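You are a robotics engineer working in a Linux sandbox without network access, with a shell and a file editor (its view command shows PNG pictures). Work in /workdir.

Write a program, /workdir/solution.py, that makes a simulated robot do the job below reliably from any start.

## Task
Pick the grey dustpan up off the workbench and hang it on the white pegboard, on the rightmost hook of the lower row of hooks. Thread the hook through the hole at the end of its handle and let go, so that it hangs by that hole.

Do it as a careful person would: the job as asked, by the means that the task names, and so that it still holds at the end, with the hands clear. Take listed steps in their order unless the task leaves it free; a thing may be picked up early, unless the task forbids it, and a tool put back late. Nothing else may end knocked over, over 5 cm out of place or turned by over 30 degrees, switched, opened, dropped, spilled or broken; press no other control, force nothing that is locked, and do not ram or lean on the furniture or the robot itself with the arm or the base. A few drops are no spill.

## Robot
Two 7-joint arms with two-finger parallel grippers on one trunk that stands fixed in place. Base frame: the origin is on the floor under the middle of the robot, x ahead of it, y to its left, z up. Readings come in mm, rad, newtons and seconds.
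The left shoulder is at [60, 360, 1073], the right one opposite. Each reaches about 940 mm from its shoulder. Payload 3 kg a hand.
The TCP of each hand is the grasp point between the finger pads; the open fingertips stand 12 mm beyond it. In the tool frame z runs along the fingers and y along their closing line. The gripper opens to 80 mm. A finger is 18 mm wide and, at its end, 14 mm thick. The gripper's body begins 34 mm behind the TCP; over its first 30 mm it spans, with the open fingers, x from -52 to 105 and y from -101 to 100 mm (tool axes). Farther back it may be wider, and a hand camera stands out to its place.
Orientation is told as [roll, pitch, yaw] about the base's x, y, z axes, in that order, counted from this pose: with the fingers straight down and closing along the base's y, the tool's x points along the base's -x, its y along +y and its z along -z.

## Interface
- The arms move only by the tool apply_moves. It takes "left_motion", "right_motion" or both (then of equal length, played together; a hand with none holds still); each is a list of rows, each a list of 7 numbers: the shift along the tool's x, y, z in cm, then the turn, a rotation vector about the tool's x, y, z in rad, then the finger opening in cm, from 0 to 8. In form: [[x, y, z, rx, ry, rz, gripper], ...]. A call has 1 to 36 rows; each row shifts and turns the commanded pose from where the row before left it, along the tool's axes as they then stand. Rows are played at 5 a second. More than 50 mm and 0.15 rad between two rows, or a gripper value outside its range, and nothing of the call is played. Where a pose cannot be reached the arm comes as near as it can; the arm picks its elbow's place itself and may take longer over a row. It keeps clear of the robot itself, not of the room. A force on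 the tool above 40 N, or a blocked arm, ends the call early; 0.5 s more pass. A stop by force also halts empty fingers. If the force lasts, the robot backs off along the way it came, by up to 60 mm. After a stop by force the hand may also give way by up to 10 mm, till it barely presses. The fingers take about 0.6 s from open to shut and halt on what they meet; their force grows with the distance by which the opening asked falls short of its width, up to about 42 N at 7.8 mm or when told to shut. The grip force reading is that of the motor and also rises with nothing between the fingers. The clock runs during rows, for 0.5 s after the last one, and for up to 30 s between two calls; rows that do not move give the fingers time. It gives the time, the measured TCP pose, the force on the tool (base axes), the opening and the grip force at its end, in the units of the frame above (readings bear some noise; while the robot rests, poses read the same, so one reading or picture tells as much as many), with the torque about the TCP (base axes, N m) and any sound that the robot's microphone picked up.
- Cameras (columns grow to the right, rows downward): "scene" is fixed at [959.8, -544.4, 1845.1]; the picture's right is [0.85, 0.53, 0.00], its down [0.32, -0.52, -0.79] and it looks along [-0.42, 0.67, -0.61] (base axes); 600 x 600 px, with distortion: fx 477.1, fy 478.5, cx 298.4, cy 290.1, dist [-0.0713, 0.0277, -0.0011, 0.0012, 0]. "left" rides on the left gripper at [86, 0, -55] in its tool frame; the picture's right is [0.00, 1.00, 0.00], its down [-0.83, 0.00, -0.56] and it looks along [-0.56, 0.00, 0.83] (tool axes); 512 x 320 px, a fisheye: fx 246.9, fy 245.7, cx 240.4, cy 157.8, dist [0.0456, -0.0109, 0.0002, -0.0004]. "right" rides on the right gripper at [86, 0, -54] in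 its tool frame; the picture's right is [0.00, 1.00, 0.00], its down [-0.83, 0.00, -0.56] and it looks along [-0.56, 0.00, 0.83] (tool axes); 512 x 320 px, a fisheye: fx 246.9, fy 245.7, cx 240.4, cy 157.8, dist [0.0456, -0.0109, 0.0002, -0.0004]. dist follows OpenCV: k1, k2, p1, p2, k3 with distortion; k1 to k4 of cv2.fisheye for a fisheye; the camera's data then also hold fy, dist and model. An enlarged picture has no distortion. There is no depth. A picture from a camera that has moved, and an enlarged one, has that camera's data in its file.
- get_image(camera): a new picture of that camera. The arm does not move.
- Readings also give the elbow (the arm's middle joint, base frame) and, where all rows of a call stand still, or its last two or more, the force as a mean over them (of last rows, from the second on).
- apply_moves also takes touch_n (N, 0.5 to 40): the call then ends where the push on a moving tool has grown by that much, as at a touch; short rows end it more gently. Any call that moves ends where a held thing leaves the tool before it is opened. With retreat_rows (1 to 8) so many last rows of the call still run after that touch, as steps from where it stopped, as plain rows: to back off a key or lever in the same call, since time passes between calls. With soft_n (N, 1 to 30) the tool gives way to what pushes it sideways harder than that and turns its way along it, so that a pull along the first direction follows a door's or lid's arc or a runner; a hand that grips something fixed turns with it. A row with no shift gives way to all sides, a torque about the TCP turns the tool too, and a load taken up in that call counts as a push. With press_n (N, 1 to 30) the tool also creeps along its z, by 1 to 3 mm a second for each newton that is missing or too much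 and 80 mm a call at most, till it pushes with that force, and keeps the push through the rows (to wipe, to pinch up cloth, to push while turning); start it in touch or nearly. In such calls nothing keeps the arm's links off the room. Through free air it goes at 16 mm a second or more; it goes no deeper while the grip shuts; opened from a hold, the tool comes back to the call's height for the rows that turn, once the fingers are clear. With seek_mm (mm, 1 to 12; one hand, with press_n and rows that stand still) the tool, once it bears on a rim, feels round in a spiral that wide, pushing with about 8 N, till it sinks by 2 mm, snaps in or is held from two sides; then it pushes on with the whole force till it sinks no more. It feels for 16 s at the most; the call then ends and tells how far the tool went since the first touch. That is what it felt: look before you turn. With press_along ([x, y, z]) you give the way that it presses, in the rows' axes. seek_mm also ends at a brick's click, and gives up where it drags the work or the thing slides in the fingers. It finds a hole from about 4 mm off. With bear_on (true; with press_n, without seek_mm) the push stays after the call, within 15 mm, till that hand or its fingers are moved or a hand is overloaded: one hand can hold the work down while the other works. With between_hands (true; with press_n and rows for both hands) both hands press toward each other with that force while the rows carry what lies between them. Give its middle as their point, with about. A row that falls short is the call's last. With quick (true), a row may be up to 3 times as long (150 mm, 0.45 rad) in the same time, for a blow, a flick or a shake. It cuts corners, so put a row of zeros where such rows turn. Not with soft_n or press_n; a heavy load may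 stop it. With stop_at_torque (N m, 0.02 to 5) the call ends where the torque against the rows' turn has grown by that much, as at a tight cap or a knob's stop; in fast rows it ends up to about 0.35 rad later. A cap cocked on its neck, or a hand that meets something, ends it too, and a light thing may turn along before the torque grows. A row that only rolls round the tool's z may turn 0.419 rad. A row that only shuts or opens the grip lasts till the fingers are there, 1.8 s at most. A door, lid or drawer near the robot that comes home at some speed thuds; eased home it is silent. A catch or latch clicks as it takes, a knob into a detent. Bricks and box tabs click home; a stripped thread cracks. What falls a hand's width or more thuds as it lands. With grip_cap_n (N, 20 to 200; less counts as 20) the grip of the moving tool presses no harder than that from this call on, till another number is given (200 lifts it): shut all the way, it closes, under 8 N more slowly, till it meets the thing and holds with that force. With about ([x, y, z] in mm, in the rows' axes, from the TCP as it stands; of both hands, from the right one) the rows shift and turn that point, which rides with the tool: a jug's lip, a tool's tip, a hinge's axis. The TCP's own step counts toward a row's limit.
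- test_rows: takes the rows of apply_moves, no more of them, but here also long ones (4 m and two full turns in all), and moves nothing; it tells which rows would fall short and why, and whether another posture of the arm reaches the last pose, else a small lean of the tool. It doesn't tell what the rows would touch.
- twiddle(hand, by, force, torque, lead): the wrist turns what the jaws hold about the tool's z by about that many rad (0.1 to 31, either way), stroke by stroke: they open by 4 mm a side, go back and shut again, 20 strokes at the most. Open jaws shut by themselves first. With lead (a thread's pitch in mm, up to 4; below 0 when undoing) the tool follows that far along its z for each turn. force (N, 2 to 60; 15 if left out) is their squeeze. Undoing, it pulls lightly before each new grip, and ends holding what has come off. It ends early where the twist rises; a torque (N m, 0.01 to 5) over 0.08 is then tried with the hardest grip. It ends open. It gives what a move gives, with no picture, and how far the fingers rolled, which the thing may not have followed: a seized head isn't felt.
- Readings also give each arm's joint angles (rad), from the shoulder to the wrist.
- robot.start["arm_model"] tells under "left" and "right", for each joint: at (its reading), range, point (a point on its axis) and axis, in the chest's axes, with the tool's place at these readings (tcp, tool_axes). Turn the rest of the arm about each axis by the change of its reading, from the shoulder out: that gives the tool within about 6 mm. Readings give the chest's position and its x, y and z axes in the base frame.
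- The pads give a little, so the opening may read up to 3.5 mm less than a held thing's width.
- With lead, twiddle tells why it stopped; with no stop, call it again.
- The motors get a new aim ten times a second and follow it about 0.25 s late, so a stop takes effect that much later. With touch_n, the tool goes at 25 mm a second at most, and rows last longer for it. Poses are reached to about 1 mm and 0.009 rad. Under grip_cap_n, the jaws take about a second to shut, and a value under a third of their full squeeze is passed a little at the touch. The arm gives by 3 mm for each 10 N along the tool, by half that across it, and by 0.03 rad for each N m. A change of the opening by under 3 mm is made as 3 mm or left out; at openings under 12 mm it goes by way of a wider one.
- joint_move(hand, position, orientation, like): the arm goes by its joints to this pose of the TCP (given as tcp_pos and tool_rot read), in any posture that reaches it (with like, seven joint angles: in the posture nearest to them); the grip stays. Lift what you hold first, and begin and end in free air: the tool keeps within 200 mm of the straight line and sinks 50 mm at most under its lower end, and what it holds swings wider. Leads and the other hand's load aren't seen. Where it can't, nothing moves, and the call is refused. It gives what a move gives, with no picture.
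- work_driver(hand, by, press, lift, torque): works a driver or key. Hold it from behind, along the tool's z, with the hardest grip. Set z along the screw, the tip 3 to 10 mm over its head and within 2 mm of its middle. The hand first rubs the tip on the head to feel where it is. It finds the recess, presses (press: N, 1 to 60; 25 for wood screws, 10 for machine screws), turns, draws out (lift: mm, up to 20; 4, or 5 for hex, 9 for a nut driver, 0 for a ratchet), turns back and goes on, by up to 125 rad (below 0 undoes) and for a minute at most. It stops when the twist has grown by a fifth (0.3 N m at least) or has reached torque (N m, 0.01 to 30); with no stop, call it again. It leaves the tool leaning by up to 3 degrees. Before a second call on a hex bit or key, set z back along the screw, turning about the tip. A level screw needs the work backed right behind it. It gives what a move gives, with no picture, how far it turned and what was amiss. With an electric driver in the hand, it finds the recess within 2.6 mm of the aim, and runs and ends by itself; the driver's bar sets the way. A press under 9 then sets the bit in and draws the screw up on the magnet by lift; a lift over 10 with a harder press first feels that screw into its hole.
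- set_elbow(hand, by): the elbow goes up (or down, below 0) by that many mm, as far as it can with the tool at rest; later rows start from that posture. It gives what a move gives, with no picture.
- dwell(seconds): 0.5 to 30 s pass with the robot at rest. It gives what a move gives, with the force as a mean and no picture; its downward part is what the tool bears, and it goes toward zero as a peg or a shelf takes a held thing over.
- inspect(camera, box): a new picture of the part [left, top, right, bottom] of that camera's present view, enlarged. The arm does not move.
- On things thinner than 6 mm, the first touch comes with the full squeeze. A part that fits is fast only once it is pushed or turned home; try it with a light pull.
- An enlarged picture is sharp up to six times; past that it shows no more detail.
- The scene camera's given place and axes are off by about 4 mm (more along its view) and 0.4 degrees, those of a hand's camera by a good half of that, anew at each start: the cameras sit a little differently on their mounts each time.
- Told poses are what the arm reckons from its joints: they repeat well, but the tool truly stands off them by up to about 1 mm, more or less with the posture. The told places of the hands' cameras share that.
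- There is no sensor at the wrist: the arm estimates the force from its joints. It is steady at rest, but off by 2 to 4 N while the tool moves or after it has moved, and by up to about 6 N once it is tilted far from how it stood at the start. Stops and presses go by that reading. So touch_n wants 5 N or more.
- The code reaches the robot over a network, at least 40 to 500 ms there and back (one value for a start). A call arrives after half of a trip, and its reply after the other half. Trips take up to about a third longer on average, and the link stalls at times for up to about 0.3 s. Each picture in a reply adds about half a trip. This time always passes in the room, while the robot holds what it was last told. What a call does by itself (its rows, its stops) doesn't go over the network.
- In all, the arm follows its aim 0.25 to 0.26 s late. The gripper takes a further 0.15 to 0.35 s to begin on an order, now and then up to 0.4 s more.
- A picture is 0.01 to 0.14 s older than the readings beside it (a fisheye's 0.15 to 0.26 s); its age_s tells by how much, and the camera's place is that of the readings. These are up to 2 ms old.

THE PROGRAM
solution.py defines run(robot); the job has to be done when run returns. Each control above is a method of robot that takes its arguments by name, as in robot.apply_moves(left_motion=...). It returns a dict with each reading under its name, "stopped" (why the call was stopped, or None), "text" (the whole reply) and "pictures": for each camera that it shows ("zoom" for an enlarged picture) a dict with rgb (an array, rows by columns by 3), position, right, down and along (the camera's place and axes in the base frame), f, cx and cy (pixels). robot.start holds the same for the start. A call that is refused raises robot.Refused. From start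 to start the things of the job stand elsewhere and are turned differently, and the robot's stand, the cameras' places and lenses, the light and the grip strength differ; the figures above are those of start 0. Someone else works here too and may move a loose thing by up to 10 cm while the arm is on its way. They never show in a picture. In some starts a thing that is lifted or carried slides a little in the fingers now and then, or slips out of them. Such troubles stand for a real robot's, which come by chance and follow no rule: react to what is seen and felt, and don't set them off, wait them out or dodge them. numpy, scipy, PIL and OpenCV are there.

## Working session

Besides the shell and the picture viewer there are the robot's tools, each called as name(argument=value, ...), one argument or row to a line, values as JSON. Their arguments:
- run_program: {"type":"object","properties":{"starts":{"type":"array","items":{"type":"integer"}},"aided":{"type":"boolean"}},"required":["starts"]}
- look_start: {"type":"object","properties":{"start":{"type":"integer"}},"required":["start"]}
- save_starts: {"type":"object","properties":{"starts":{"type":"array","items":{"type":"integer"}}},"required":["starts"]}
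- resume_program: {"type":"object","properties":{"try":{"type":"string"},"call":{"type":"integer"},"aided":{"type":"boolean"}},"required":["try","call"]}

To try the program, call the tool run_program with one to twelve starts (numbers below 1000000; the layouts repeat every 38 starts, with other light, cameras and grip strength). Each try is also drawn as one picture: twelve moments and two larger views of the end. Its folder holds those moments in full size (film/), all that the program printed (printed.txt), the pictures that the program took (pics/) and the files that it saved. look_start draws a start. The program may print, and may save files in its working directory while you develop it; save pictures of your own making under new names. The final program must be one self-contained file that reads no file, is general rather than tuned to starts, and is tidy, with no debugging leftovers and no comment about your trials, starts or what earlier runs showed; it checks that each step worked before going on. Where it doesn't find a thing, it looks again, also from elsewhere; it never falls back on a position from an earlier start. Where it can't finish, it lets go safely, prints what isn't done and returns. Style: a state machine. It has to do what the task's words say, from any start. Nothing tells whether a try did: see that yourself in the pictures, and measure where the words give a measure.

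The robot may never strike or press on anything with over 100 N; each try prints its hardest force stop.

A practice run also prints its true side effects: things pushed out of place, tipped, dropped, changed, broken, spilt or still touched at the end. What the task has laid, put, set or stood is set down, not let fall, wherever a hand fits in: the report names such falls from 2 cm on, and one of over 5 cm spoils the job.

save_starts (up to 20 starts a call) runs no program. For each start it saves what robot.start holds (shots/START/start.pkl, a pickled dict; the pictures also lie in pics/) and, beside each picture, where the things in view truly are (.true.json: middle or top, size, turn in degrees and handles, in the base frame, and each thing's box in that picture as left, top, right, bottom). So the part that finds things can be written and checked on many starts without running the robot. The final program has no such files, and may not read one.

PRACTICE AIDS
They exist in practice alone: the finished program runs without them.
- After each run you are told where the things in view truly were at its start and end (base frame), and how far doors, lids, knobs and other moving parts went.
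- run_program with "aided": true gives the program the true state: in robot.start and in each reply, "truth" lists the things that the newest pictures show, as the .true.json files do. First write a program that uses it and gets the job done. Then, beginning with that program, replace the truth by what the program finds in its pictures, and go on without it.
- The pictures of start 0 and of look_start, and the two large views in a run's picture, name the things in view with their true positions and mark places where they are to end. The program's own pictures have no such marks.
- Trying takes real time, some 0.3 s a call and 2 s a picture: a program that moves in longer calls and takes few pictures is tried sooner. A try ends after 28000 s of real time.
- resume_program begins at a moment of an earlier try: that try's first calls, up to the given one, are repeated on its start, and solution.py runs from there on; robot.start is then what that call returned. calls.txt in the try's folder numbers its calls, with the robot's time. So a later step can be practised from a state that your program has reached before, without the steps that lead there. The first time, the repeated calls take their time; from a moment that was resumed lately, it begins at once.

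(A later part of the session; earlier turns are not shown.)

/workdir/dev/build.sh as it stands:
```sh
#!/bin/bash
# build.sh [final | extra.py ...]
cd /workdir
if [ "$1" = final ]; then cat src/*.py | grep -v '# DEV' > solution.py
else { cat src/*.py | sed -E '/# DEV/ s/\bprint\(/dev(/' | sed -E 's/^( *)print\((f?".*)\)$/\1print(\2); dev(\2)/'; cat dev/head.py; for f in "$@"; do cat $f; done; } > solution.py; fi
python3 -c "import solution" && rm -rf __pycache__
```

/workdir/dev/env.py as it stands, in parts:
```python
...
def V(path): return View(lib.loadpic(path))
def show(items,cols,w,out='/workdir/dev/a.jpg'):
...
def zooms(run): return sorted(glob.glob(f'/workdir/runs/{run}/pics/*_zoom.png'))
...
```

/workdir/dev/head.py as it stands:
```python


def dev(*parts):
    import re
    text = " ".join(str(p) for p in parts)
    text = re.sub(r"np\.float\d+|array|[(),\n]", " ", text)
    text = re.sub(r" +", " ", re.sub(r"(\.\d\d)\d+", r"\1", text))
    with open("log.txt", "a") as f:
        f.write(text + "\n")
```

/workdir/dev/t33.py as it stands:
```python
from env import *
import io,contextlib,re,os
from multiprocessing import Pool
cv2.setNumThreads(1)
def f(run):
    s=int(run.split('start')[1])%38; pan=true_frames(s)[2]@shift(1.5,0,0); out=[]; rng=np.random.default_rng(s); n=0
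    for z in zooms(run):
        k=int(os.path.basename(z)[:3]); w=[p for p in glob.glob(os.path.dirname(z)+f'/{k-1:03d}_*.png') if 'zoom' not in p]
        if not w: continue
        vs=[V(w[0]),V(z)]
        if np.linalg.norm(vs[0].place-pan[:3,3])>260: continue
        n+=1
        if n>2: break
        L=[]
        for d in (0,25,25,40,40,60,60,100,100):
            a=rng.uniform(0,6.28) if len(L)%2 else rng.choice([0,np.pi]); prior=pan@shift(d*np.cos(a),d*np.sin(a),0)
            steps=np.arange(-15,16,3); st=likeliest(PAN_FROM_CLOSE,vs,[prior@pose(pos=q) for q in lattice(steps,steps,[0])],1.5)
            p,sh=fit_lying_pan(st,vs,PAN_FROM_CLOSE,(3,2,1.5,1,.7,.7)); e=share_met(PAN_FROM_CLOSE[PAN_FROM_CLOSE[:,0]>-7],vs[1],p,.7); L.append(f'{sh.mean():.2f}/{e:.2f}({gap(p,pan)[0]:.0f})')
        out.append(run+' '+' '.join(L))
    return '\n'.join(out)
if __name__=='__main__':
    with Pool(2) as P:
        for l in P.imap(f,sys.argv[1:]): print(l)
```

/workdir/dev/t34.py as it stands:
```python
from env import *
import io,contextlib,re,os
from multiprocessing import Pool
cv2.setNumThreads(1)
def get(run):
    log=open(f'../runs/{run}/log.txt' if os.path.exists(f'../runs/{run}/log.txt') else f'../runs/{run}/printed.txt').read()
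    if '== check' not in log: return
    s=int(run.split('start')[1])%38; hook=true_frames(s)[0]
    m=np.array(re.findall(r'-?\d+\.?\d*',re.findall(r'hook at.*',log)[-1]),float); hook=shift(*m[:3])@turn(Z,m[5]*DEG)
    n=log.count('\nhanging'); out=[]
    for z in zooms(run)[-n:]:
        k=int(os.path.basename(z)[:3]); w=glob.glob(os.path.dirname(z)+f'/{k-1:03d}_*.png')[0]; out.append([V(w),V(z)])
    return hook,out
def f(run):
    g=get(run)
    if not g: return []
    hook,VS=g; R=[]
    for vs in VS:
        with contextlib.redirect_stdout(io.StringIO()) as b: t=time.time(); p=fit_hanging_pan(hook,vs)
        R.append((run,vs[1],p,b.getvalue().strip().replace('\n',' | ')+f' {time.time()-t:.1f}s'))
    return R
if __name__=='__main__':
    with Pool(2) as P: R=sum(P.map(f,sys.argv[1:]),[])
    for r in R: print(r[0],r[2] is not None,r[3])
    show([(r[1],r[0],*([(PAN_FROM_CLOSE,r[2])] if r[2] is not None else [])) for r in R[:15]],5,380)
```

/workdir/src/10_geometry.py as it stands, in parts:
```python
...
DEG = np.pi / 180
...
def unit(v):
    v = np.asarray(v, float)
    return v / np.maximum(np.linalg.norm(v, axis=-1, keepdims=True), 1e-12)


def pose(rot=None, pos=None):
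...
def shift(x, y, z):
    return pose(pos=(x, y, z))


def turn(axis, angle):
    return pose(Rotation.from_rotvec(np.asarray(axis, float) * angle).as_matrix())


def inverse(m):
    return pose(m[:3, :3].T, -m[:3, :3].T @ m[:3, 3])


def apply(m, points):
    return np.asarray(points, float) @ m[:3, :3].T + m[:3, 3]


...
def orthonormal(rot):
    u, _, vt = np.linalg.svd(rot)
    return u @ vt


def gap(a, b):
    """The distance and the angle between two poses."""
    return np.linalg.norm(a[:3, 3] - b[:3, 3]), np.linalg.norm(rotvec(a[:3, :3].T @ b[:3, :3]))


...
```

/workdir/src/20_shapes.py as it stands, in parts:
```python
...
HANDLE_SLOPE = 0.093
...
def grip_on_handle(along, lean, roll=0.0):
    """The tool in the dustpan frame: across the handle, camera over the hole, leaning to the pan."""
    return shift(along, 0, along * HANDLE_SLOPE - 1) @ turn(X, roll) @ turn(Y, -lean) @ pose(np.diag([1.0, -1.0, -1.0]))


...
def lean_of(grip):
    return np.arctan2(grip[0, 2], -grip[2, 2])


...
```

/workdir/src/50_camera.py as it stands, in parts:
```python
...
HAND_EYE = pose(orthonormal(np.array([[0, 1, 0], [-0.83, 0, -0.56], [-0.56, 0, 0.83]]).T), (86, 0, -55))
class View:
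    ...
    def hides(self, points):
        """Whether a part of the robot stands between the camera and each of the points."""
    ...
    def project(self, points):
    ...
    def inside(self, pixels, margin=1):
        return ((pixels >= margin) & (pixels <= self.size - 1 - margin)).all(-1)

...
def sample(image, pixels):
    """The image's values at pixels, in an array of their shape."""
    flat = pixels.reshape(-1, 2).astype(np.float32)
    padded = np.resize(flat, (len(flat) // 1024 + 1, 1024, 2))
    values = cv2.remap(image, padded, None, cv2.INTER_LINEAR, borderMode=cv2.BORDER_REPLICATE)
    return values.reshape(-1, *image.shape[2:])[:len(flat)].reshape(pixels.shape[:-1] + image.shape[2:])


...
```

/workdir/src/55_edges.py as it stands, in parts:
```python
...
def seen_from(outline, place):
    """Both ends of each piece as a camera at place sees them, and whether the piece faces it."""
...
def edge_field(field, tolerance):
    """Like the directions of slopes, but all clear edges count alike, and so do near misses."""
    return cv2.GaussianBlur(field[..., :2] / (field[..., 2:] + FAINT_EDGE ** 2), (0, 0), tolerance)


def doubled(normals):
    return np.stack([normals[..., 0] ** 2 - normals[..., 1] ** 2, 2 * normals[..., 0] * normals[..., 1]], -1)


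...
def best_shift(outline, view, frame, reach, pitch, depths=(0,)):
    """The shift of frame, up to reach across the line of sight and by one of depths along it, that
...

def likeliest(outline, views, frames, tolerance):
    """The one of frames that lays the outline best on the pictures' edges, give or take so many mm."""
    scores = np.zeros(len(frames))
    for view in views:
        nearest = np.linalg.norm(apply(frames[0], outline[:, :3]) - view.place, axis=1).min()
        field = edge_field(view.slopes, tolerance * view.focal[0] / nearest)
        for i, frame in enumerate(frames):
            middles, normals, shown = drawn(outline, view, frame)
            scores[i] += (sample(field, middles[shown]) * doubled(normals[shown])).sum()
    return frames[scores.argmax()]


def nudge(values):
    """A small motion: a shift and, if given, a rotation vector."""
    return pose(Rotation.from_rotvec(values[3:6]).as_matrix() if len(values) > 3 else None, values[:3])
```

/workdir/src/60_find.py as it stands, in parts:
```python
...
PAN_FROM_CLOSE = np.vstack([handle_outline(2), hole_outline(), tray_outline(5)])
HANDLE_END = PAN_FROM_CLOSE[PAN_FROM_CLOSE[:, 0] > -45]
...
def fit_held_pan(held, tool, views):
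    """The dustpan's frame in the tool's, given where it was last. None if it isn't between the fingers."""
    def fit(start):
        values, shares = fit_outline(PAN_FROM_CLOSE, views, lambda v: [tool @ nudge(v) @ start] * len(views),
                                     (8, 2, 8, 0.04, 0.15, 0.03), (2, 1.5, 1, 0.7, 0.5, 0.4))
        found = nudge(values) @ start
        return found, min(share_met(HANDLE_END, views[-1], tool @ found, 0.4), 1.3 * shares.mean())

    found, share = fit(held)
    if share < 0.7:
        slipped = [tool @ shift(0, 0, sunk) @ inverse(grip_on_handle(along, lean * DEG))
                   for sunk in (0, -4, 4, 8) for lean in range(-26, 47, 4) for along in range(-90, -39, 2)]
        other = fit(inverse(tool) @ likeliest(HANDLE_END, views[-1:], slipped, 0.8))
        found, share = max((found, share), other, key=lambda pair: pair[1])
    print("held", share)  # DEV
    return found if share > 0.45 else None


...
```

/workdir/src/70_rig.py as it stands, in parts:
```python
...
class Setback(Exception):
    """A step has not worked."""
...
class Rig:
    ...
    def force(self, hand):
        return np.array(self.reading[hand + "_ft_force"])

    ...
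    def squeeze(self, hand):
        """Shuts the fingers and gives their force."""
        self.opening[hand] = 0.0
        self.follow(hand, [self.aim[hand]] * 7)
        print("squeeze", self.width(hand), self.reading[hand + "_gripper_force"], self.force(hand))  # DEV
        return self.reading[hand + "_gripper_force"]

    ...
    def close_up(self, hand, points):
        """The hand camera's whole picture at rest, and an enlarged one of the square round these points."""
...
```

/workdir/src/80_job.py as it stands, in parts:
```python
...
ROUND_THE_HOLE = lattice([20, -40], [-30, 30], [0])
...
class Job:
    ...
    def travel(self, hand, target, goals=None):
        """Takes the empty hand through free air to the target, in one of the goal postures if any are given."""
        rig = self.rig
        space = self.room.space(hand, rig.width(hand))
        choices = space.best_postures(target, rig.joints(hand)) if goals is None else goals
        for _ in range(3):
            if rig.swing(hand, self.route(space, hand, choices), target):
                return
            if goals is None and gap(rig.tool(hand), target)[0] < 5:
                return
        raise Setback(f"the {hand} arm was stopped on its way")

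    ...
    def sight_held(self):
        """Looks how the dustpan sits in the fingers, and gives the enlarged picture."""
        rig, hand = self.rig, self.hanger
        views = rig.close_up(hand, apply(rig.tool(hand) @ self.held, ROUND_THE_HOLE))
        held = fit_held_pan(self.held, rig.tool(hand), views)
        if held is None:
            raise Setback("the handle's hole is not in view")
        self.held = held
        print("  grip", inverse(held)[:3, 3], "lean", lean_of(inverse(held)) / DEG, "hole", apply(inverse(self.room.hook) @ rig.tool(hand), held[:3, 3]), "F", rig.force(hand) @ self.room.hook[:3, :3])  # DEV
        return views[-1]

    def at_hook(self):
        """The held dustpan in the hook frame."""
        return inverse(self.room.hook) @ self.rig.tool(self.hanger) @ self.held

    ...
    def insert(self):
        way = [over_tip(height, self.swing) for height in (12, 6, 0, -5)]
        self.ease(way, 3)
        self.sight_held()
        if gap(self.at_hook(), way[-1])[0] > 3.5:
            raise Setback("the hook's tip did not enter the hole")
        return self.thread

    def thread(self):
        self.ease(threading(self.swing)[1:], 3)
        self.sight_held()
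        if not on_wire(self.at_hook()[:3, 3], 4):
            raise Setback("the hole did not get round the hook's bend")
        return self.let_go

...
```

```bash
cd /workdir/runs; cut -c1-200 027_start60/log.txt | sed -n '/== plan/,/== align/p' | head -40; cat > ../dev/sum.py <<'EOF'
import sys,re,glob,numpy as np
for d in sorted(glob.glob(f'/workdir/runs/{sys.argv[1]}_start*'),key=lambda d:int(d.split('start')[-1])):
    L=open(d+'/log.txt').read(); num=lambda s:[float(x) for x in re.findall(r'-?\d+\.?\d*(?:e-?\d+)?',s)]
    g=lambda pat:[num(x) for x in re.findall(pat,L,re.M)]
    st=re.findall(r'^== (\w+)',L,re.M); rep={s:st.count(s) for s in st if st.count(s)>1}
    F=g(r'^squeeze(.*)'); hk=g(r'^hook \[(.*?)\]'); pk=g(r'^pick(.*)'); held=g(r'^held(.*)'); sg=g(r'^sight \[(.*?)\]'); mv=g(r'^ hook moved(.*)'); ly=g(r'^lying(.*)'); md=g(r'^moved(.*)')
    ins=g(r'== insert.*\nheld.*\n.*hole(.*)'); th=g(r'== thread.*\nheld.*\n.*hole(.*)'); le=g(r'lean (\S+)'); tr=g(r'^transport \[(.*?)\]'); hg=g(r'^hanging \[(.*?)\]'); dr=g(r'^drill(.*)')
    print(d.split('start')[-1],f'F{F[-1][1]:.0f}' if F else '','dr',max([x[0] for x in dr] or [0]),'hk',len(hk[-1]) if hk else 0,min(hk[-1]) if hk else 0,'mg',round(pk[-1][1]) if pk else '','ly',round(min([(x[0]+x[1])/2+x[2] for x in ly] or [0]),2),'mv',round(max([x[0] for x in md] or [0])),'held',min([x[0] for x in held] or [0]),'lean',[round(le[i][0]) for i in(0,-1)] if le else '','tr',min(tr[-1]) if tr else '','sg',[x[0] for x in sg],'hm',round(max([np.linalg.norm(x) for x in mv] or [0]),1),'ins',ins[-1][:3] if ins else '','thF',round(np.linalg.norm(th[-1][3:6])) if th else '','hang',[max(x) for x in hg],rep,'stops',L.count('stopped:'),'ref',L.count('refused'),'OK' if 'Done:' in L else 'FAIL')
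EOF
python3 ../dev/sum.py 027
```

```text
== plan 66.9
pick 14.36 23.99 -75.0 36.0 12.07 16.04 [ 0.7 0.88 0.3 0.83 -0.27 2.37 -0.05] [ 0.55 -0.26 -0.22 1.79 -1.04 1.24 -1.63]
== reach 66.9
lying [0.55 0.71] 0.60
moved 7.05 0.00 
== grasp 82.4
lying [0.62 0.71] 0.59
moved 0.75 0.00 
squeeze 22.1 21.3 [-2.3 1.1 0.4]
== lift 94.2
held 0.36
lift: the handle's hole is not in view
== put_back 97.9
held 0.52
 grip [-82.54 0.65 -8.63] lean 21.47 hole [ 123.92 -495.47 -298.47] F [-1.42 -1.41 -1.9 ]
== seek_pan 116.5
[ [0.53 0.54 0.43] [0.45 0.1 0.12] [0.34 0.07 0.15] ]
== plan 117.7
pick 17.48 24.08 -75.0 36.0 12.07 16.04 [ 0.74 0.97 0.27 0.66 -0.27 2.44 -0.06] [ 0.55 -0.26 -0.22 1.79 -1.04 1.24 -1.63]
== reach 117.7
lying [0.59 0.75] 0.62
moved 5.64 0.00 
== grasp 127.8
lying [0.62 0.71] 0.59
moved 0.13 0.00 
squeeze 22.1 21.4 [-4.4 -0.1 1.8]
== lift 139.2
held 0.70
 grip [-74.27 0.51 -8.82] lean 25.31 hole [ 134.43 -496.53 -306.75] F [-2.05 0.78 -2.6 ]
== carry 143.2
hang margins 25.0 25.0 [ 0.53 -0.28 -0.18 1.9 -1.32 1.23 -1.45]
transport [ 18. 29. 42. 58. 49. 39. 48. 64. 85. 74. 59. 46. 52. 61. 72. 79. 84. 89. 92. 78. 81. 108. 79. 41.] [14. 12. 10. 8. 6. 4. 1. 0. 0. 0. 0. 0. 0. 0. 0. 0. 0. 0. 0. 0. 0. 0. 0. 0.]
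 astray 24.07 [ 0.98 0.67 -0.02 0.85 -0.54 2.73 -0.47] [ 0.85 0.7 0.25 0.8 -0.63 2.79 -0.38]
held 0.70
 grip [-74.61 0.66 -7.63] lean 23.57 hole [ 58.62 -490.58 -120.63] F [-3.04 0.36 -3.7 ]
 astray 2.63 [ 0.96 0.58 -0.02 1.02 -1.06 2.43 -1. ] [ 0.97 0.58 -0.04 1.01 -1.05 2.43 -1. ]
held 0.75
 grip [-74.77 0.79 -7.02] lean 24.12 hole [ 115.93 -380.05 -70.72] F [-4.03 -0.06 -2.3 ]
 astray 3.72 [ 0.95 0.09 0.09 1.74 -1.15 1.91 -1. ] [ 0.81 0.09 0.24 1.74 -1.17 1.91 -1.01]
held 0.74
24 F31 dr 0.73 hk 3 0.59 mg 19 ly 1.15 mv 8 held 0.67 lean [36, 36] tr 40.0 sg [0.43, 0.45] hm 0.6 ins [0.56, -7.46, 15.64] thF 5 hang [0.6] {'plan': 2, 'reach': 2, 'grasp': 2} stops 0 ref 0 OK
26 F38 dr 0.73 hk 3 0.58 mg 25 ly 0.93 mv 7 held 0.7 lean [28, 27] tr 28.0 sg [0.51, 0.51] hm 0.8 ins [2.02, -5.15, 14.03] thF 5 hang [0.62] {'plan': 2, 'reach': 2, 'grasp': 2} stops 0 ref 0 OK
34 F34 dr 0.65 hk 3 0.61 mg 25 ly 1.48 mv 3 held 0.67 lean [21, 21] tr 40.0 sg [0.4, 0.41, 0.4] hm 1.9 ins [1.46, -6.01, 13.66] thF 3 hang [0.64] {} stops 0 ref 0 OK
41 F42 dr 0.76 hk 3 0.57 mg 14 ly 1.46 mv 4 held 0.7 lean [20, 20] tr 40.0 sg [0.36, 0.38] hm 2.1 ins [2.12, -6.82, 14.26] thF 14 hang [0.62] {} stops 0 ref 0 OK
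42 F28 dr 0.69 hk 3 0.64 mg 25 ly 1.56 mv 6 held 0.72 lean [21, 20] tr 39.0 sg [0.36, 0.31] hm 2.1 ins [-0.22, -8.19, 15.37] thF 2 hang [0.66] {} stops 0 ref 0 OK
60 F21 dr 0.78 hk 3 0.5 mg 24 ly 1.23 mv 7 held 0.36 lean [21, 24] tr 18.0 sg [0.38, 0.36, 0.39] hm 2.1 ins [-0.98, -5.12, 13.84] thF 6 hang [0.59] {'plan': 2, 'reach': 2, 'grasp': 2, 'lift': 2} stops 0 ref 0 OK
```

```bash
cd /workdir/runs; for s in 41 26 34; do cut -c1-200 027_start$s/log.txt | sed -n '/== align/,/== let_go/p' | grep -v '^held\|^sight'; done; awk '$2>92 && $2<100' 027_start60/calls.txt; ls 027_start60/pics/*.png | sed -n '19,30p'
```

```text
== align 110.3
swing 3.0
 grip [-75.35 0.08 -7.72] lean 20.10 hole [ 3.01 -21.54 35.93] F [-0.72 -3.25 -2.9 ]
 hook moved [ 0.56 -1.17 1.68]
 grip [-75.52 0.31 -7.95] lean 20.11 hole [ 3.1 -17.59 30.53] F [-1.49 -2.33 -2.8 ]
 hook moved [-0.18 0.36 -0.2 ]
== insert 116.8
 grip [-75.31 0.26 -7.65] lean 20.16 hole [ 2.12 -6.82 14.26] F [-1.42 -1.83 -3.2 ]
== thread 120.5
 grip [-75.18 0.7 -9.05] lean 20.21 hole [ 1.1 12.98 -0.17] F [ -6.51 -1.81 -12.4 ]
== let_go 129.6
== align 171.1
swing 3.0
 grip [-75.5 0.32 -8.67] lean 28.17 hole [ 4.23 -21.31 33.26] F [-0.14 1.13 -3. ]
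 hook moved [ 0.24 -0.32 0.74]
 grip [-75.64 0.51 -8.44] lean 28.15 hole [ 3.7 -16.62 27.72] F [-0.99 0.28 -2.1 ]
 hook moved [0.14 0.02 0.27]
== insert 179.1
 grip [-75.59 0.5 -8.53] lean 27.68 hole [ 2.02 -5.15 14.03] F [-2.19 0.5 -2.6 ]
== thread 183.4
 grip [-74.92 0.28 -8.96] lean 26.78 hole [ 2.01 15.17 -0.73] F [-0.28 1.56 -4.4 ]
== let_go 193.4
== align 119.8
swing 3.0
 grip [-73.42 -0.05 -8.1 ] lean 20.88 hole [ 2.1 -20.43 35.06] F [-1.41 -1.56 1.5 ]
 hook moved [-0.18 0.33 0.09]
 grip [-73.22 -0. -7.86] lean 20.93 hole [ 1.98 -16.46 29.19] F [-3.6 -0.65 -0.1 ]
 hook moved [ 0.44 -1.03 1.58]
 grip [-73.16 0.07 -8.16] lean 20.93 hole [ 2.11 -16.68 29.76] F [-0.49 -0.07 -0.8 ]
 hook moved [ 0.13 -0.15 0.18]
== insert 128.9
 grip [-73.26 -0.33 -8.03] lean 20.95 hole [ 1.46 -6.01 13.66] F [-0.71 1.27 0.1 ]
== thread 132.7
 grip [-73.29 0.24 -8.49] lean 20.72 hole [ 1.67 14.23 -1.21] F [-2.4 -0.15 -2.4 ]
== let_go 142.0
70 94.2 s apply_moves
71 96.8 s apply_moves
72 97.9 s dwell
73 98.0 s get_image
74 98.1 s inspect
027_start60/pics/075_left.png
027_start60/pics/076_zoom.png
027_start60/pics/081_left.png
027_start60/pics/082_zoom.png
027_start60/pics/089_left.png
027_start60/pics/090_zoom.png
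027_start60/pics/092_left.png
027_start60/pics/093_zoom.png
027_start60/pics/100_scene.png
027_start60/pics/101_left.png
027_start60/pics/102_right.png
027_start60/pics/107_left.png
```

```bash
cd /workdir/dev; cat > t35.py <<'EOF'
from env import *
run='027_start60'
I=[]
for k in (89,92):
    vs=[V(f'../runs/{run}/pics/{k:03d}_left.png'),V(f'../runs/{run}/pics/{k+1:03d}_zoom.png')]
    tool=vs[0].pose@inverse(HAND_EYE); held=inverse(grip_on_handle(-75,36*DEG))
    t=time.time(); h=fit_held_pan(held,tool,vs); print(time.time()-t)
    if h is not None: print(inverse(h)[:3,3],lean_of(inverse(h))/DEG)
    for lean in (14,18,22,26,30):
        h2=fit_held_pan(inverse(grip_on_handle(-75,lean*DEG)),tool,vs)
        if h2 is not None: print(' ',lean,inverse(h2)[:3,3],lean_of(inverse(h2))/DEG); h=h2
    I+=[(v,(PAN_FROM_CLOSE,tool@(h if h is not None else held))) for v in vs]
show(I,4,480)
EOF
OMP_NUM_THREADS=1 python3 t35.py
```

```text
held 0.5271114250385933
1.2302050590515137
[-83.35   0.48  -8.66] 22.94746697024171
held 0.7021198683188077
  14 [-74.4    0.48  -6.58] 18.697279063487972
held 0.702623787175657
  18 [-74.4    0.48  -6.58] 18.702660682086425
held 0.7028918075708549
  22 [-74.4    0.48  -6.58] 18.702619672910114
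held 0.667951884265841
  26 [-73.88   0.53 -10.18] 21.494850974286795
held 0.674976072150665
  30 [-73.87   0.45 -10.18] 21.52075280289259
held 0.5164516860026368
1.1666042804718018
[-80.84   0.47  -9.35] 22.10956278361612
held 0.6994622268962697
  14 [-74.31   0.45  -6.51] 18.67355205401512
held 0.6917832684143287
  18 [-74.31   0.46  -6.52] 18.672545907087752
held 0.6919585615695644
  22 [-74.31   0.45  -6.52] 18.677277837046887
held 0.6497188085724462
  26 [-73.92   0.36 -10.12] 21.74832862746351
held 0.6419820446185223
  30 [-73.88   0.32 -10.12] 21.70055551149522
```

View /workdir/dev/a.jpg

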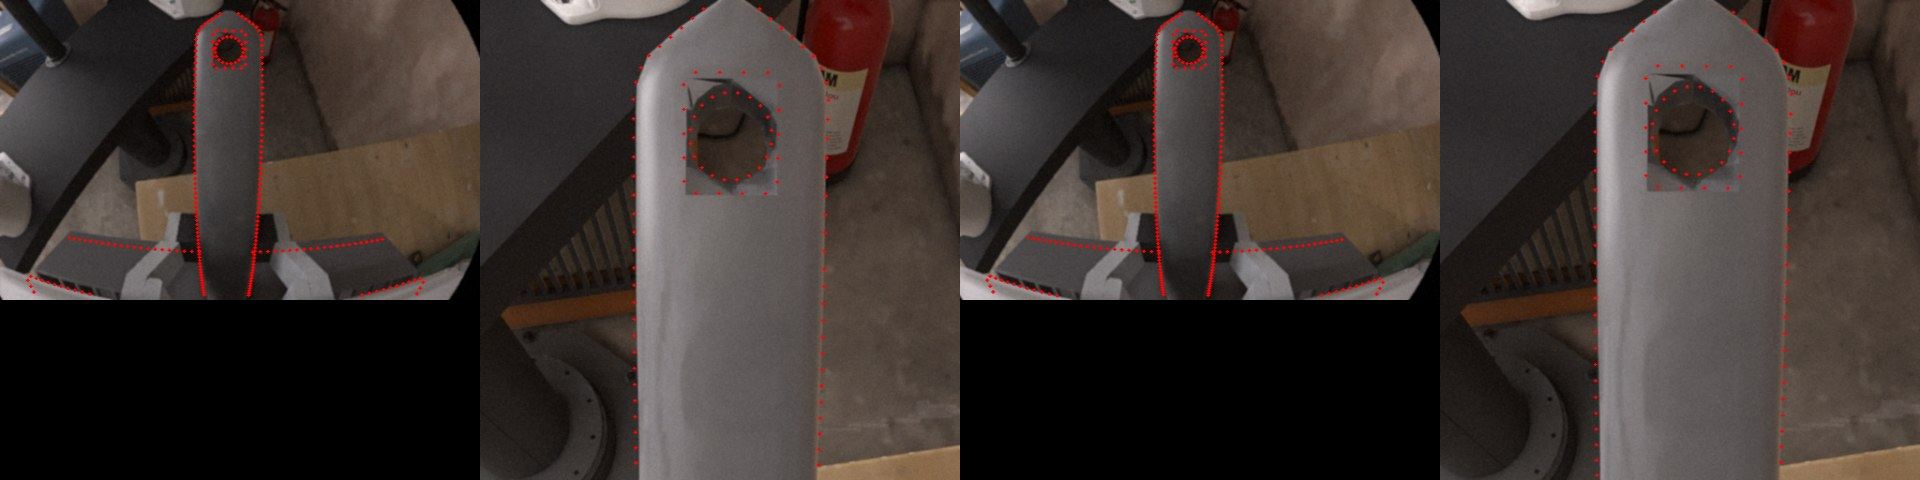

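```bash
cd /workdir && python3 - <<'EOF'
p='src/60_find.py'; s=open(p).read()
a=s.index('    found, share = fit(held)'); b=s.index('    print("held", share)')
s=s[:a]+'''    fits = [fit(held)]
    if fits[0][1] < 0.65:
        for alongs in np.arange(-92, -32, 2).reshape(6, 5):
            slipped = [tool @ shift(0, 0, sunk) @ inverse(grip_on_handle(along, lean * DEG))
                       for sunk in (-3, 0, 3, 7) for lean in range(-26, 47, 3) for along in alongs]
            fits.append(fit(inverse(tool) @ likeliest(PAN_FROM_CLOSE[::2], views, slipped, 1)))
    found, share = max(fits, key=lambda pair: pair[1])
'''+s[b:]
open(p,'w').write(s)
p='src/80_job.py'; s=open(p).read()
s=s.replace('''"F", rig.force(hand) @ self.room.hook[:3, :3])  # DEV''','''"F", rig.force(hand) @ self.room.hook[:3, :3], "lag", (apply(rig.tool(hand), held[:3, 3]) - apply(rig.aim[hand], held[:3, 3])) @ self.room.hook[:3, :3])  # DEV''')
open(p,'w').write(s)
EOF
cd dev; cat > t36.py <<'EOF'
from env import *
import io,contextlib,re,os
from multiprocessing import Pool
cv2.setNumThreads(1)
def f(run):
    log=open(f'../runs/{run}/log.txt').read(); log=log[log.rindex('== lift'):]
    G=[[float(x) for x in re.findall(r'-?\d+\.?\d*',l)][:4] for l in re.findall(r' grip (.*)',log)]
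    n=log.count('\nhanging'); Z_=zooms(run)[-n-len(G):-n]; out=run; rng=np.random.default_rng(1)
    for z,g in list(zip(Z_,G))[::2]:
        k=int(os.path.basename(z)[:3]); vs=[V(glob.glob(os.path.dirname(z)+f'/{k-1:03d}_*.png')[0]),V(z)]
        tool=vs[0].pose@inverse(HAND_EYE)
        with contextlib.redirect_stdout(io.StringIO()) as b:
            ref=fit_held_pan(inverse(grip_on_handle(g[0],g[3]*DEG)),tool,vs); t=time.time()
            h=fit_held_pan(inverse(grip_on_handle(g[0]+rng.uniform(-12,12),(g[3]+rng.choice([-20,20]))*DEG)),tool,vs)
        sh=[float(x) for x in b.getvalue().split()[1::2]]
        out+=f' | {sh[0]:.2f} {sh[1]:.2f} '+('None' if h is None else f'{gap(h,ref)[0]:.1f} {gap(h,ref)[1]/DEG:.0f}')
    return out+f' {time.time()-t:.1f}s'
if __name__=='__main__':
    with Pool(2) as P:
        for l in P.imap(f,sys.argv[1:]): print(l)
EOF
OMP_NUM_THREADS=1 python3 t36.py 025_start{0,8,17,36} $(cd ../runs; ls -d 027_*); OMP_NUM_THREADS=1 python3 t35.py | grep -A2 -m1 held
```

```text
025_start0 | 0.70 0.54 3.1 2 | 0.69 0.51 2.4 1 | 0.74 0.74 0.0 0 | 0.69 0.70 0.1 0 | 0.71 0.45 None 3.6s
025_start8 | 0.78 0.47 8.2 1 | 0.77 0.45 None | 0.79 0.39 None | 0.80 0.40 None | 0.71 0.42 None 3.4s
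025_start17 | 0.74 0.35 None | 0.59 0.39 None | 0.71 0.39 None | 0.56 0.42 None | 0.54 0.41 None 5.2s
025_start36 | 0.42 0.30 None | 0.27 0.27 None | 0.30 0.30 None | 0.28 0.28 None | 0.30 0.29 None 3.1s
027_start24 | 0.68 0.40 None | 0.70 0.31 None | 0.73 0.36 None | 0.69 0.35 None | 0.38 0.35 None 3.6s
027_start26 | 0.72 0.71 0.1 0 | 0.74 0.55 3.0 2 | 0.77 0.43 None | 0.74 0.75 0.0 0 | 0.71 0.38 None 3.5s
027_start34 | 0.67 0.71 0.3 0 | 0.75 0.75 0.0 0 | 0.81 0.80 0.0 0 | 0.78 0.78 0.0 0 | 0.77 0.77 0.0 0 3.5s
027_start41 | 0.76 0.44 None | 0.77 0.44 None | 0.75 0.75 0.0 0 | 0.75 0.75 0.0 0 | 0.70 0.70 0.0 0 4.3s
027_start42 | 0.75 0.50 9.5 5 | 0.77 0.30 None | 0.75 0.26 None | 0.76 0.76 0.0 0 | 0.73 0.36 None 3.7s
027_start60 | 0.72 0.62 3.5 4 | 0.75 0.75 0.1 0 | 0.76 0.76 0.0 0 | 0.76 0.76 0.0 0 | 0.71 0.44 None 3.4s
held 0.6743441371484739
3.830324172973633
[-73.87   0.46 -10.18] 21.50917295228468
```

```bash
cd /workdir && python3 - <<'EOF'
p='src/55_edges.py'; s=open(p).read()
a=s.index('def likeliest'); b=s.index('def nudge')
s=s[:a]+'''def likeliest(outline, views, frames, tolerance):
    """The one of frames that lays the outline best on the pictures' edges, give or take so many mm."""
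    frames = np.reshape(frames, (-1, 4, 4))
    middle = pose(orthonormal(frames[:, :3, :3].mean(0)), frames[:, :3, 3].mean(0))
    scores = np.zeros(len(frames))
    for view in views:
        ends, facing = seen_from(outline, apply(inverse(middle), view.place))
        ends = ends[facing & ~view.hides(apply(middle, ends[:, 0]))]
        field = edge_field(view.slopes, tolerance * view.focal[0] / np.linalg.norm(middle[:3, 3] - view.place))
        for batch in np.array_split(np.arange(len(frames)), len(frames) // 500 + 1):
            pixels = view.project(ends @ frames[batch, None, :3, :3].swapaxes(2, 3) + frames[batch, None, None, :3, 3])
            middles, along = pixels.mean(2), unit(pixels[:, :, 1] - pixels[:, :, 0])
            scores[batch] -= ((sample(field, middles) * doubled(along)).sum(-1) * view.inside(middles, 4)).sum(1)
    return frames[scores.argmax()]


'''+s[b:]
open(p,'w').write(s)
p='src/60_find.py'; s=open(p).read()
a=s.index('    fits = [fit(held)]'); b=s.index('    found, share = max(fits')
s=s[:a]+'''    fits = [fit(held)]
    if fits[0][1] < 0.65:
        leaning = np.array([inverse(grip_on_handle(0, lean)) for lean in np.arange(-30, 48, 0.75) * DEG])
        for alongs in np.arange(32, 92).reshape(4, -1):
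            slid = [shift(along, aside, along * HANDLE_SLOPE) for along in alongs for aside in (-0.8, 0, 0.8)]
            fits.append(fit(inverse(tool) @ likeliest(HANDLE_END, views, tool @ leaning[:, None] @ slid, 0.5)))
'''+s[b:]
open(p,'w').write(s)
s=open('dev/t36.py').read()
s=s.replace("ref=fit_held_pan(inverse(grip_on_handle(g[0],g[3]*DEG)),tool,vs); t=time.time()",
"G0=shift(*g[:3])@turn(Y,-g[3]*DEG)@pose(np.diag([1.,-1,-1])); st=tool@inverse(G0); st=pose(pos=best_shift(HANDLE_END,vs[1],st,6,.4,(-4,-2,0,2,4)))@st; ref=fit_held_pan(inverse(tool)@st,tool,vs); pan=tool@ref; tool=pan@G0@shift(0,rng.uniform(-.7,.7),rng.uniform(-3,5)); ref=inverse(tool)@pan; t=time.time()")
open('dev/t36.py','w').write(s)
EOF
cd dev; OMP_NUM_THREADS=1 python3 t36.py 025_start{0,8,17,36} $(cd ../runs; ls -d 027_*); OMP_NUM_THREADS=1 python3 t35.py | grep -A2 -m1 held;  OMP_NUM_THREADS=1 python3 t34.py $(cd ../runs; ls -d 02[57]_start*) 2>&1 | cut -c1-90;  OMP_NUM_THREADS=1 python3 t33.py 025_start{0,24,26} | cut -c1-60
```

```text
025_start0 | 0.70 0.70 0.0 0 | 0.69 0.69 0.0 0 | 0.74 0.74 0.0 0 | 0.69 0.69 0.0 0 | 0.71 0.71 0.0 0 1.8s
025_start8 | 0.77 0.77 0.0 0 | 0.79 0.79 0.0 0 | 0.80 0.79 0.0 0 | 0.80 0.80 0.0 0 | 0.72 0.72 0.0 0 1.9s
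025_start17 | 0.74 0.74 0.0 0 | 0.75 0.75 0.0 0 | 0.73 0.74 0.0 0 | 0.77 0.77 0.0 0 | 0.64 0.65 0.0 0 1.8s
025_start36 | 0.72 0.71 0.2 0 | 0.71 0.71 0.0 0 | 0.75 0.75 0.0 0 | 0.71 0.71 0.0 0 | 0.62 0.63 0.0 0 1.7s
027_start24 | 0.67 0.68 0.6 0 | 0.69 0.39 None | 0.71 0.71 0.0 0 | 0.68 0.68 0.0 0 | 0.71 0.71 0.0 0 1.7s
027_start26 | 0.72 0.72 0.0 0 | 0.75 0.75 0.0 0 | 0.78 0.78 0.0 0 | 0.74 0.74 0.0 0 | 0.72 0.71 0.1 1 1.7s
027_start34 | 0.67 0.67 0.0 0 | 0.75 0.75 0.0 0 | 0.81 0.81 0.0 0 | 0.78 0.78 0.0 0 | 0.77 0.77 0.0 0 1.7s
027_start41 | 0.76 0.76 0.0 0 | 0.77 0.77 0.0 0 | 0.75 0.75 0.0 0 | 0.76 0.75 0.0 0 | 0.70 0.70 0.0 0 1.7s
027_start42 | 0.75 0.75 0.0 0 | 0.77 0.77 0.0 0 | 0.76 0.75 0.0 0 | 0.76 0.76 0.0 0 | 0.73 0.73 0.0 0 1.7s
027_start60 | 0.72 0.74 0.3 1 | 0.74 0.75 0.0 0 | 0.76 0.76 0.0 0 | 0.77 0.76 0.0 0 | 0.72 0.72 0.0 0 1.7s
held 0.7037232874912565
1.8124473094940186
[-74.4    0.5   -6.58] 18.703513356917956
025_start0 True hanging [0.62 0.62 0.61 0.31] [ 0.64 14.19 -2.52] [ 0.98 -0.08  0.18] 0.6s
025_start17 True hanging [0.65 0.65 0.64 0.44] [-0.74 19.21 -0.45] [ 0.98 -0.06  0.19] 0.8
025_start36 True hanging [0.63 0.62 0.6  0.39] [-1.62 19.22 -2.87] [ 0.98 -0.06  0.19] 0.8
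025_start8 True hanging [0.6  0.64 0.63 0.39] [-1.97 16.79 -0.58] [ 0.98 -0.08  0.19] 0.7s
027_start24 True hanging [0.54 0.6  0.44 0.31] [ 2.34 12.26 -0.37] [ 0.98 -0.07  0.18] 0.6
027_start26 True hanging [0.59 0.59 0.51 0.36] [-0.4  12.54 -3.67] [ 0.98 -0.07  0.17] 0.7
027_start34 True hanging [0.6  0.6  0.61 0.37] [ 1.22 19.29 -0.83] [ 0.98 -0.07  0.19] 0.8
027_start41 True hanging [0.58 0.58 0.4  0.37] [ 1.36 19.09 -4.32] [ 0.98 -0.07  0.2 ] 0.7
027_start42 True hanging [0.61 0.61 0.63 0.42] [ 1.21 17.63 -0.44] [ 0.98 -0.08  0.19] 0.6
027_start60 True hanging [0.56 0.56 0.56 0.34] [ 0.67 13.64 -2.87] [ 0.98 -0.08  0.17] 0.8
025_start0 0.64/0.66(3) 0.29/0.13(21) 0.41/0.23(25) 0.44/0.0
025_start0 0.64/0.66(3) 0.27/0.07(22) 0.38/0.24(28) 0.41/0.1
025_start24 0.55/0.64(3) 0.49/0.24(5) 0.44/0.13(14) 0.27/0.1
025_start24 0.42/0.55(3) 0.44/0.28(13) 0.31/0.38(7) 0.24/0.2
025_start26 0.70/0.43(3) 0.31/0.07(24) 0.55/0.23(8) 0.32/0.0
025_start26 0.61/0.33(2) 0.26/0.12(9) 0.50/0.24(20) 0.23/0.2
```

```bash
cd /workdir && python3 - <<'EOF'
p='src/80_job.py'; s=open(p).read()
a=s.index('        views = rig.close_up(hand, apply(rig.tool(hand) @ self.held, ROUND_THE_HOLE))'); b=s.index('    def at_hook')
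old=s[a:b]; dev=[l for l in old.split('\n') if '# DEV' in l][0]
s=s[:a]+'''        for _ in range(3):
            views = rig.close_up(hand, apply(rig.tool(hand) @ self.held, ROUND_THE_HOLE))
            held = fit_held_pan(self.held, rig.tool(hand), views)
            if held is not None:
                moved, self.held = gap(self.held, held)[0], held
        '''+dev+'''
                if moved < 8:
                    return views[-1]
        raise Setback("the handle's hole is not in view")

'''+s[b:]
open(p,'w').write(s)
EOF
dev/build.sh
```

```text
(no output)
```

run_program(
  starts=[82,83,85,86,87,89,90,91,92,94,95,96],
)

```text
start 82: the program ran to its end; ended at 233 s after 148 calls; force stops 0; side effects: none; picture: runs/028_start82/film.png
truly, at the start (base frame, mm): dustpan middle [549.0, 82.0, 912.0], turned 167.0 degrees; bottom right pegboard hook top [734.0, 637.0, 1403.0], turned -45.0 degrees
truly, at the end (base frame, mm): dustpan middle [736.0, 605.0, 1244.0], turned -109.0 degrees; bottom right pegboard hook top [734.0, 637.0, 1403.0], turned -45.0 degrees
truly, parts that move: borer switch turns from -12 (shut) to 12 (open) degrees: -12 at the start, -12 to -12 on the way, -12 at the end; borer feed lever turns from 0 (shut) to 80 (open) degrees: -0 at the start, -0 to -0 on the way, -0 at the end; borer spindle slides from 0 (shut) to 55 (open) mm: -0 at the start, -0 to -0 on the way, -0 at the end
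carry: the dustpan slipped out of the fingers
plan: the handle is out of reach
Done: the dustpan hangs by its hole on the rightmost hook of the lower row.

start 83: the program ran to its end; ended at 197 s after 134 calls; force stops 0; side effects: none; picture: runs/028_start83/film.png
truly, at the start (base frame, mm): dustpan middle [589.0, 21.0, 912.0], turned 146.0 degrees; bottom right pegboard hook top [769.0, 602.0, 1403.0], turned -45.0 degrees
truly, at the end (base frame, mm): dustpan middle [772.0, 570.0, 1243.0], turned -109.0 degrees; bottom right pegboard hook top [769.0, 602.0, 1403.0], turned -45.0 degrees
truly, parts that move: borer switch turns from -12 (shut) to 12 (open) degrees: -12 at the start, -12 to -12 on the way, -12 at the end; borer feed lever turns from 0 (shut) to 80 (open) degrees: -0 at the start, -0 to -0 on the way, -0 at the end; borer spindle slides from 0 (shut) to 55 (open) mm: -0 at the start, -0 to -0 on the way, -0 at the end
lift: the dustpan slipped out of the fingers
Done: the dustpan hangs by its hole on the rightmost hook of the lower row.

start 85: the program ran to its end; ended at 172 s after 130 calls; force stops 0; side effects: none; picture: runs/028_start85/film.png
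truly, at the start (base frame, mm): dustpan middle [607.0, -42.0, 912.0], turned -176.0 degrees; bottom right pegboard hook top [769.0, 602.0, 1403.0], turned -45.0 degrees
truly, at the end (base frame, mm): dustpan middle [772.0, 570.0, 1243.0], turned -108.0 degrees; bottom right pegboard hook top [769.0, 602.0, 1403.0], turned -45.0 degrees
truly, parts that move: borer switch turns from -12 (shut) to 12 (open) degrees: -12 at the start, -12 to -12 on the way, -12 at the end; borer feed lever turns from 0 (shut) to 80 (open) degrees: -0 at the start, -0 to -0 on the way, -0 at the end; borer spindle slides from 0 (shut) to 55 (open) mm: -0 at the start, -0 to -0 on the way, -0 at the end
thread: the dustpan met something at the hook
Done: the dustpan hangs by its hole on the rightmost hook of the lower row.

start 86: the program ran to its end; ended at 163 s after 110 calls; force stops 0; side effects: none; picture: runs/028_start86/film.png
truly, at the start (base frame, mm): dustpan middle [433.0, -202.0, 912.0], turned 98.0 degrees; bottom right pegboard hook top [627.0, 389.0, 1403.0], turned -45.0 degrees; cloth tape reel middle [493.0, 535.0, 1232.0], turned -45.0 degrees; cork block middle [394.0, 634.0, 1223.0], turned -38.0 degrees; borer switch middle [656.0, -161.0, 1200.0], turned to -12.0 degrees (shut -12.0, open 12.0)
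truly, at the end (base frame, mm): dustpan middle [630.0, 358.0, 1243.0], turned -109.0 degrees; bottom right pegboard hook top [627.0, 389.0, 1403.0], turned -45.0 degrees; cloth tape reel middle [493.0, 535.0, 1232.0], turned -45.0 degrees; cork block middle [394.0, 634.0, 1223.0], turned -38.0 degrees; masking tape reel middle [302.0, 726.0, 1226.0], turned -45.0 degrees
truly, parts that move: borer switch turns from -12 (shut) to 12 (open) degrees: -12 at the start, -12 to -12 on the way, -12 at the end; borer feed lever turns from 0 (shut) to 80 (open) degrees: -0 at the start, -0 to -0 on the way, -0 at the end; borer spindle slides from 0 (shut) to 55 (open) mm: -0 at the start, -0 to -0 on the way, -0 at the end
Done: the dustpan hangs by its hole on the rightmost hook of the lower row.

start 87: the program ran to its end; ended at 185 s after 130 calls; force stops 0; side effects: none; picture: runs/028_start87/film.png
truly, at the start (base frame, mm): dustpan middle [595.0, -57.0, 912.0], turned 170.0 degrees; bottom right pegboard hook top [734.0, 566.0, 1403.0], turned -45.0 degrees
truly, at the end (base frame, mm): dustpan middle [736.0, 534.0, 1243.0], turned -109.0 degrees; bottom right pegboard hook top [734.0, 566.0, 1403.0], turned -45.0 degrees
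truly, parts that move: borer switch turns from -12 (shut) to 12 (open) degrees: -12 at the start, -12 to -12 on the way, -12 at the end; borer feed lever turns from 0 (shut) to 80 (open) degrees: -0 at the start, -0 to -0 on the way, -0 at the end; borer spindle slides from 0 (shut) to 55 (open) mm: -0 at the start, -0 to -0 on the way, -0 at the end
thread: the dustpan met something at the hook
Done: the dustpan hangs by its hole on the rightmost hook of the lower row.

start 89: the program ran to its end; ended at 288 s after 217 calls; force stops 0; side effects: none; picture: runs/028_start89/film.png
truly, at the start (base frame, mm): dustpan middle [535.0, 120.0, 912.0], turned -126.0 degrees; bottom right pegboard hook top [734.0, 637.0, 1403.0], turned -45.0 degrees
truly, at the end (base frame, mm): dustpan middle [738.0, 606.0, 1243.0], turned -103.0 degrees; bottom right pegboard hook top [734.0, 637.0, 1403.0], turned -45.0 degrees
truly, parts that move: borer switch turns from -12 (shut) to 12 (open) degrees: -12 at the start, -12 to -12 on the way, -12 at the end; borer feed lever turns from 0 (shut) to 80 (open) degrees: -0 at the start, -0 to -0 on the way, -0 at the end; borer spindle slides from 0 (shut) to 55 (open) mm: -0 at the start, -0 to -0 on the way, -0 at the end
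insert: the hook's tip did not enter the hole
insert: the hook's tip did not enter the hole
insert: the hook's tip did not enter the hole
Done: the dustpan hangs by its hole on the rightmost hook of the lower row.

start 90: the program ran to its end; ended at 143 s after 112 calls; force stops 0; side effects: none; picture: runs/028_start90/film.png
truly, at the start (base frame, mm): dustpan middle [509.0, 62.0, 912.0], turned -114.0 degrees; bottom right pegboard hook top [698.0, 602.0, 1403.0], turned -45.0 degrees
truly, at the end (base frame, mm): dustpan middle [700.0, 569.0, 1244.0], turned -109.0 degrees; bottom right pegboard hook top [698.0, 602.0, 1403.0], turned -45.0 degrees
truly, parts that move: borer switch turns from -12 (shut) to 12 (open) degrees: -12 at the start, -12 to -12 on the way, -12 at the end; borer feed lever turns from 0 (shut) to 80 (open) degrees: -0 at the start, -0 to -0 on the way, -0 at the end; borer spindle slides from 0 (shut) to 55 (open) mm: -0 at the start, -0 to -0 on the way, -0 at the end
Done: the dustpan hangs by its hole on the rightmost hook of the lower row.

start 91: the program ran to its end; ended at 187 s after 108 calls; force stops 0; side effects: none; picture: runs/028_start91/film.png
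truly, at the start (base frame, mm): dustpan middle [430.0, -173.0, 912.0], turned 117.0 degrees; bottom right pegboard hook top [627.0, 390.0, 1403.0], turned -45.0 degrees; cloth tape reel middle [493.0, 535.0, 1232.0], turned -45.0 degrees; cork block middle [394.0, 634.0, 1223.0], turned -38.0 degrees; borer switch middle [656.0, -161.0, 1200.0], turned to -12.0 degrees (shut -12.0, open 12.0)
truly, at the end (base frame, mm): dustpan middle [629.0, 357.0, 1244.0], turned -109.0 degrees; bottom right pegboard hook top [627.0, 390.0, 1403.0], turned -45.0 degrees; cloth tape reel middle [493.0, 535.0, 1232.0], turned -45.0 degrees; cork block middle [394.0, 634.0, 1223.0], turned -38.0 degrees; masking tape reel middle [302.0, 726.0, 1226.0], turned -45.0 degrees
truly, parts that move: borer switch turns from -12 (shut) to 12 (open) degrees: -12 at the start, -12 to -12 on the way, -12 at the end; borer feed lever turns from 0 (shut) to 80 (open) degrees: -0 at the start, -0 to -0 on the way, -0 at the end; borer spindle slides from 0 (shut) to 55 (open) mm: -0 at the start, -0 to -0 on the way, -0 at the end
Done: the dustpan hangs by its hole on the rightmost hook of the lower row.

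start 92: the program ran to its end; ended at 173 s after 109 calls; force stops 0; side effects: none; picture: runs/028_start92/film.png
truly, at the start (base frame, mm): dustpan middle [502.0, 95.0, 912.0], turned -128.0 degrees; bottom right pegboard hook top [698.0, 602.0, 1403.0], turned -45.0 degrees
truly, at the end (base frame, mm): dustpan middle [701.0, 570.0, 1243.0], turned -110.0 degrees; bottom right pegboard hook top [698.0, 602.0, 1403.0], turned -45.0 degrees
truly, parts that move: borer switch turns from -12 (shut) to 12 (open) degrees: -12 at the start, -12 to -12 on the way, -12 at the end; borer feed lever turns from 0 (shut) to 80 (open) degrees: -0 at the start, -0 to -0 on the way, -0 at the end; borer spindle slides from 0 (shut) to 55 (open) mm: -0 at the start, -0 to -0 on the way, -0 at the end
Done: the dustpan hangs by its hole on the rightmost hook of the lower row.

start 94: the program ran to its end; ended at 173 s after 130 calls; force stops 0; side effects: none; picture: runs/028_start94/film.png
truly, at the start (base frame, mm): dustpan middle [438.0, 38.0, 912.0], turned -137.0 degrees; bottom right pegboard hook top [663.0, 566.0, 1403.0], turned -45.0 degrees; borer switch middle [692.0, 16.0, 1200.0], turned to -12.0 degrees (shut -12.0, open 12.0)
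truly, at the end (base frame, mm): dustpan middle [666.0, 535.0, 1243.0], turned -109.0 degrees; bottom right pegboard hook top [663.0, 566.0, 1403.0], turned -45.0 degrees; cloth tape reel middle [528.0, 712.0, 1232.0], turned -45.0 degrees
truly, parts that move: borer switch turns from -12 (shut) to 12 (open) degrees: -12 at the start, -12 to -12 on the way, -12 at the end; borer spindle slides from 0 (shut) to 55 (open) mm: -0 at the start, -0 to -0 on the way, -0 at the end; borer feed lever turns from 0 (shut) to 80 (open) degrees: -0 at the start, -0 to -0 on the way, -0 at the end
lift: the dustpan slipped out of the fingers
Done: the dustpan hangs by its hole on the rightmost hook of the lower row.

start 95: the program ran to its end; ended at 227 s after 138 calls; force stops 0; side effects: none; picture: runs/028_start95/film.png
truly, at the start (base frame, mm): dustpan middle [503.0, -101.0, 912.0], turned -77.0 degrees; bottom right pegboard hook top [698.0, 531.0, 1403.0], turned -45.0 degrees
truly, at the end (base frame, mm): dustpan middle [701.0, 499.0, 1244.0], turned -107.0 degrees; bottom right pegboard hook top [698.0, 531.0, 1403.0], turned -45.0 degrees; cloth tape reel middle [564.0, 677.0, 1232.0], turned -45.0 degrees
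truly, parts that move: borer switch turns from -12 (shut) to 12 (open) degrees: -12 at the start, -12 to -12 on the way, -12 at the end; borer spindle slides from 0 (shut) to 55 (open) mm: -0 at the start, -0 to -0 on the way, -0 at the end; borer feed lever turns from 0 (shut) to 80 (open) degrees: -0 at the start, -0 to -0 on the way, -0 at the end
lift: the dustpan slipped out of the fingers
Done: the dustpan hangs by its hole on the rightmost hook of the lower row.

start 96: the program ran to its end; ended at 192 s after 113 calls; force stops 0; side effects: none; picture: runs/028_start96/film.png
truly, at the start (base frame, mm): dustpan middle [608.0, 20.0, 912.0], turned 156.0 degrees; bottom right pegboard hook top [769.0, 602.0, 1403.0], turned -45.0 degrees
truly, at the end (base frame, mm): dustpan middle [770.0, 568.0, 1244.0], turned -108.0 degrees; bottom right pegboard hook top [769.0, 602.0, 1403.0], turned -45.0 degrees
truly, parts that move: borer switch turns from -12 (shut) to 12 (open) degrees: -12 at the start, -12 to -12 on the way, -12 at the end; borer feed lever turns from 0 (shut) to 80 (open) degrees: -0 at the start, -0 to -0 on the way, -0 at the end; borer spindle slides from 0 (shut) to 55 (open) mm: -0 at the start, -0 to -0 on the way, -0 at the end
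Done: the dustpan hangs by its hole on the rightmost hook of the lower row.
```

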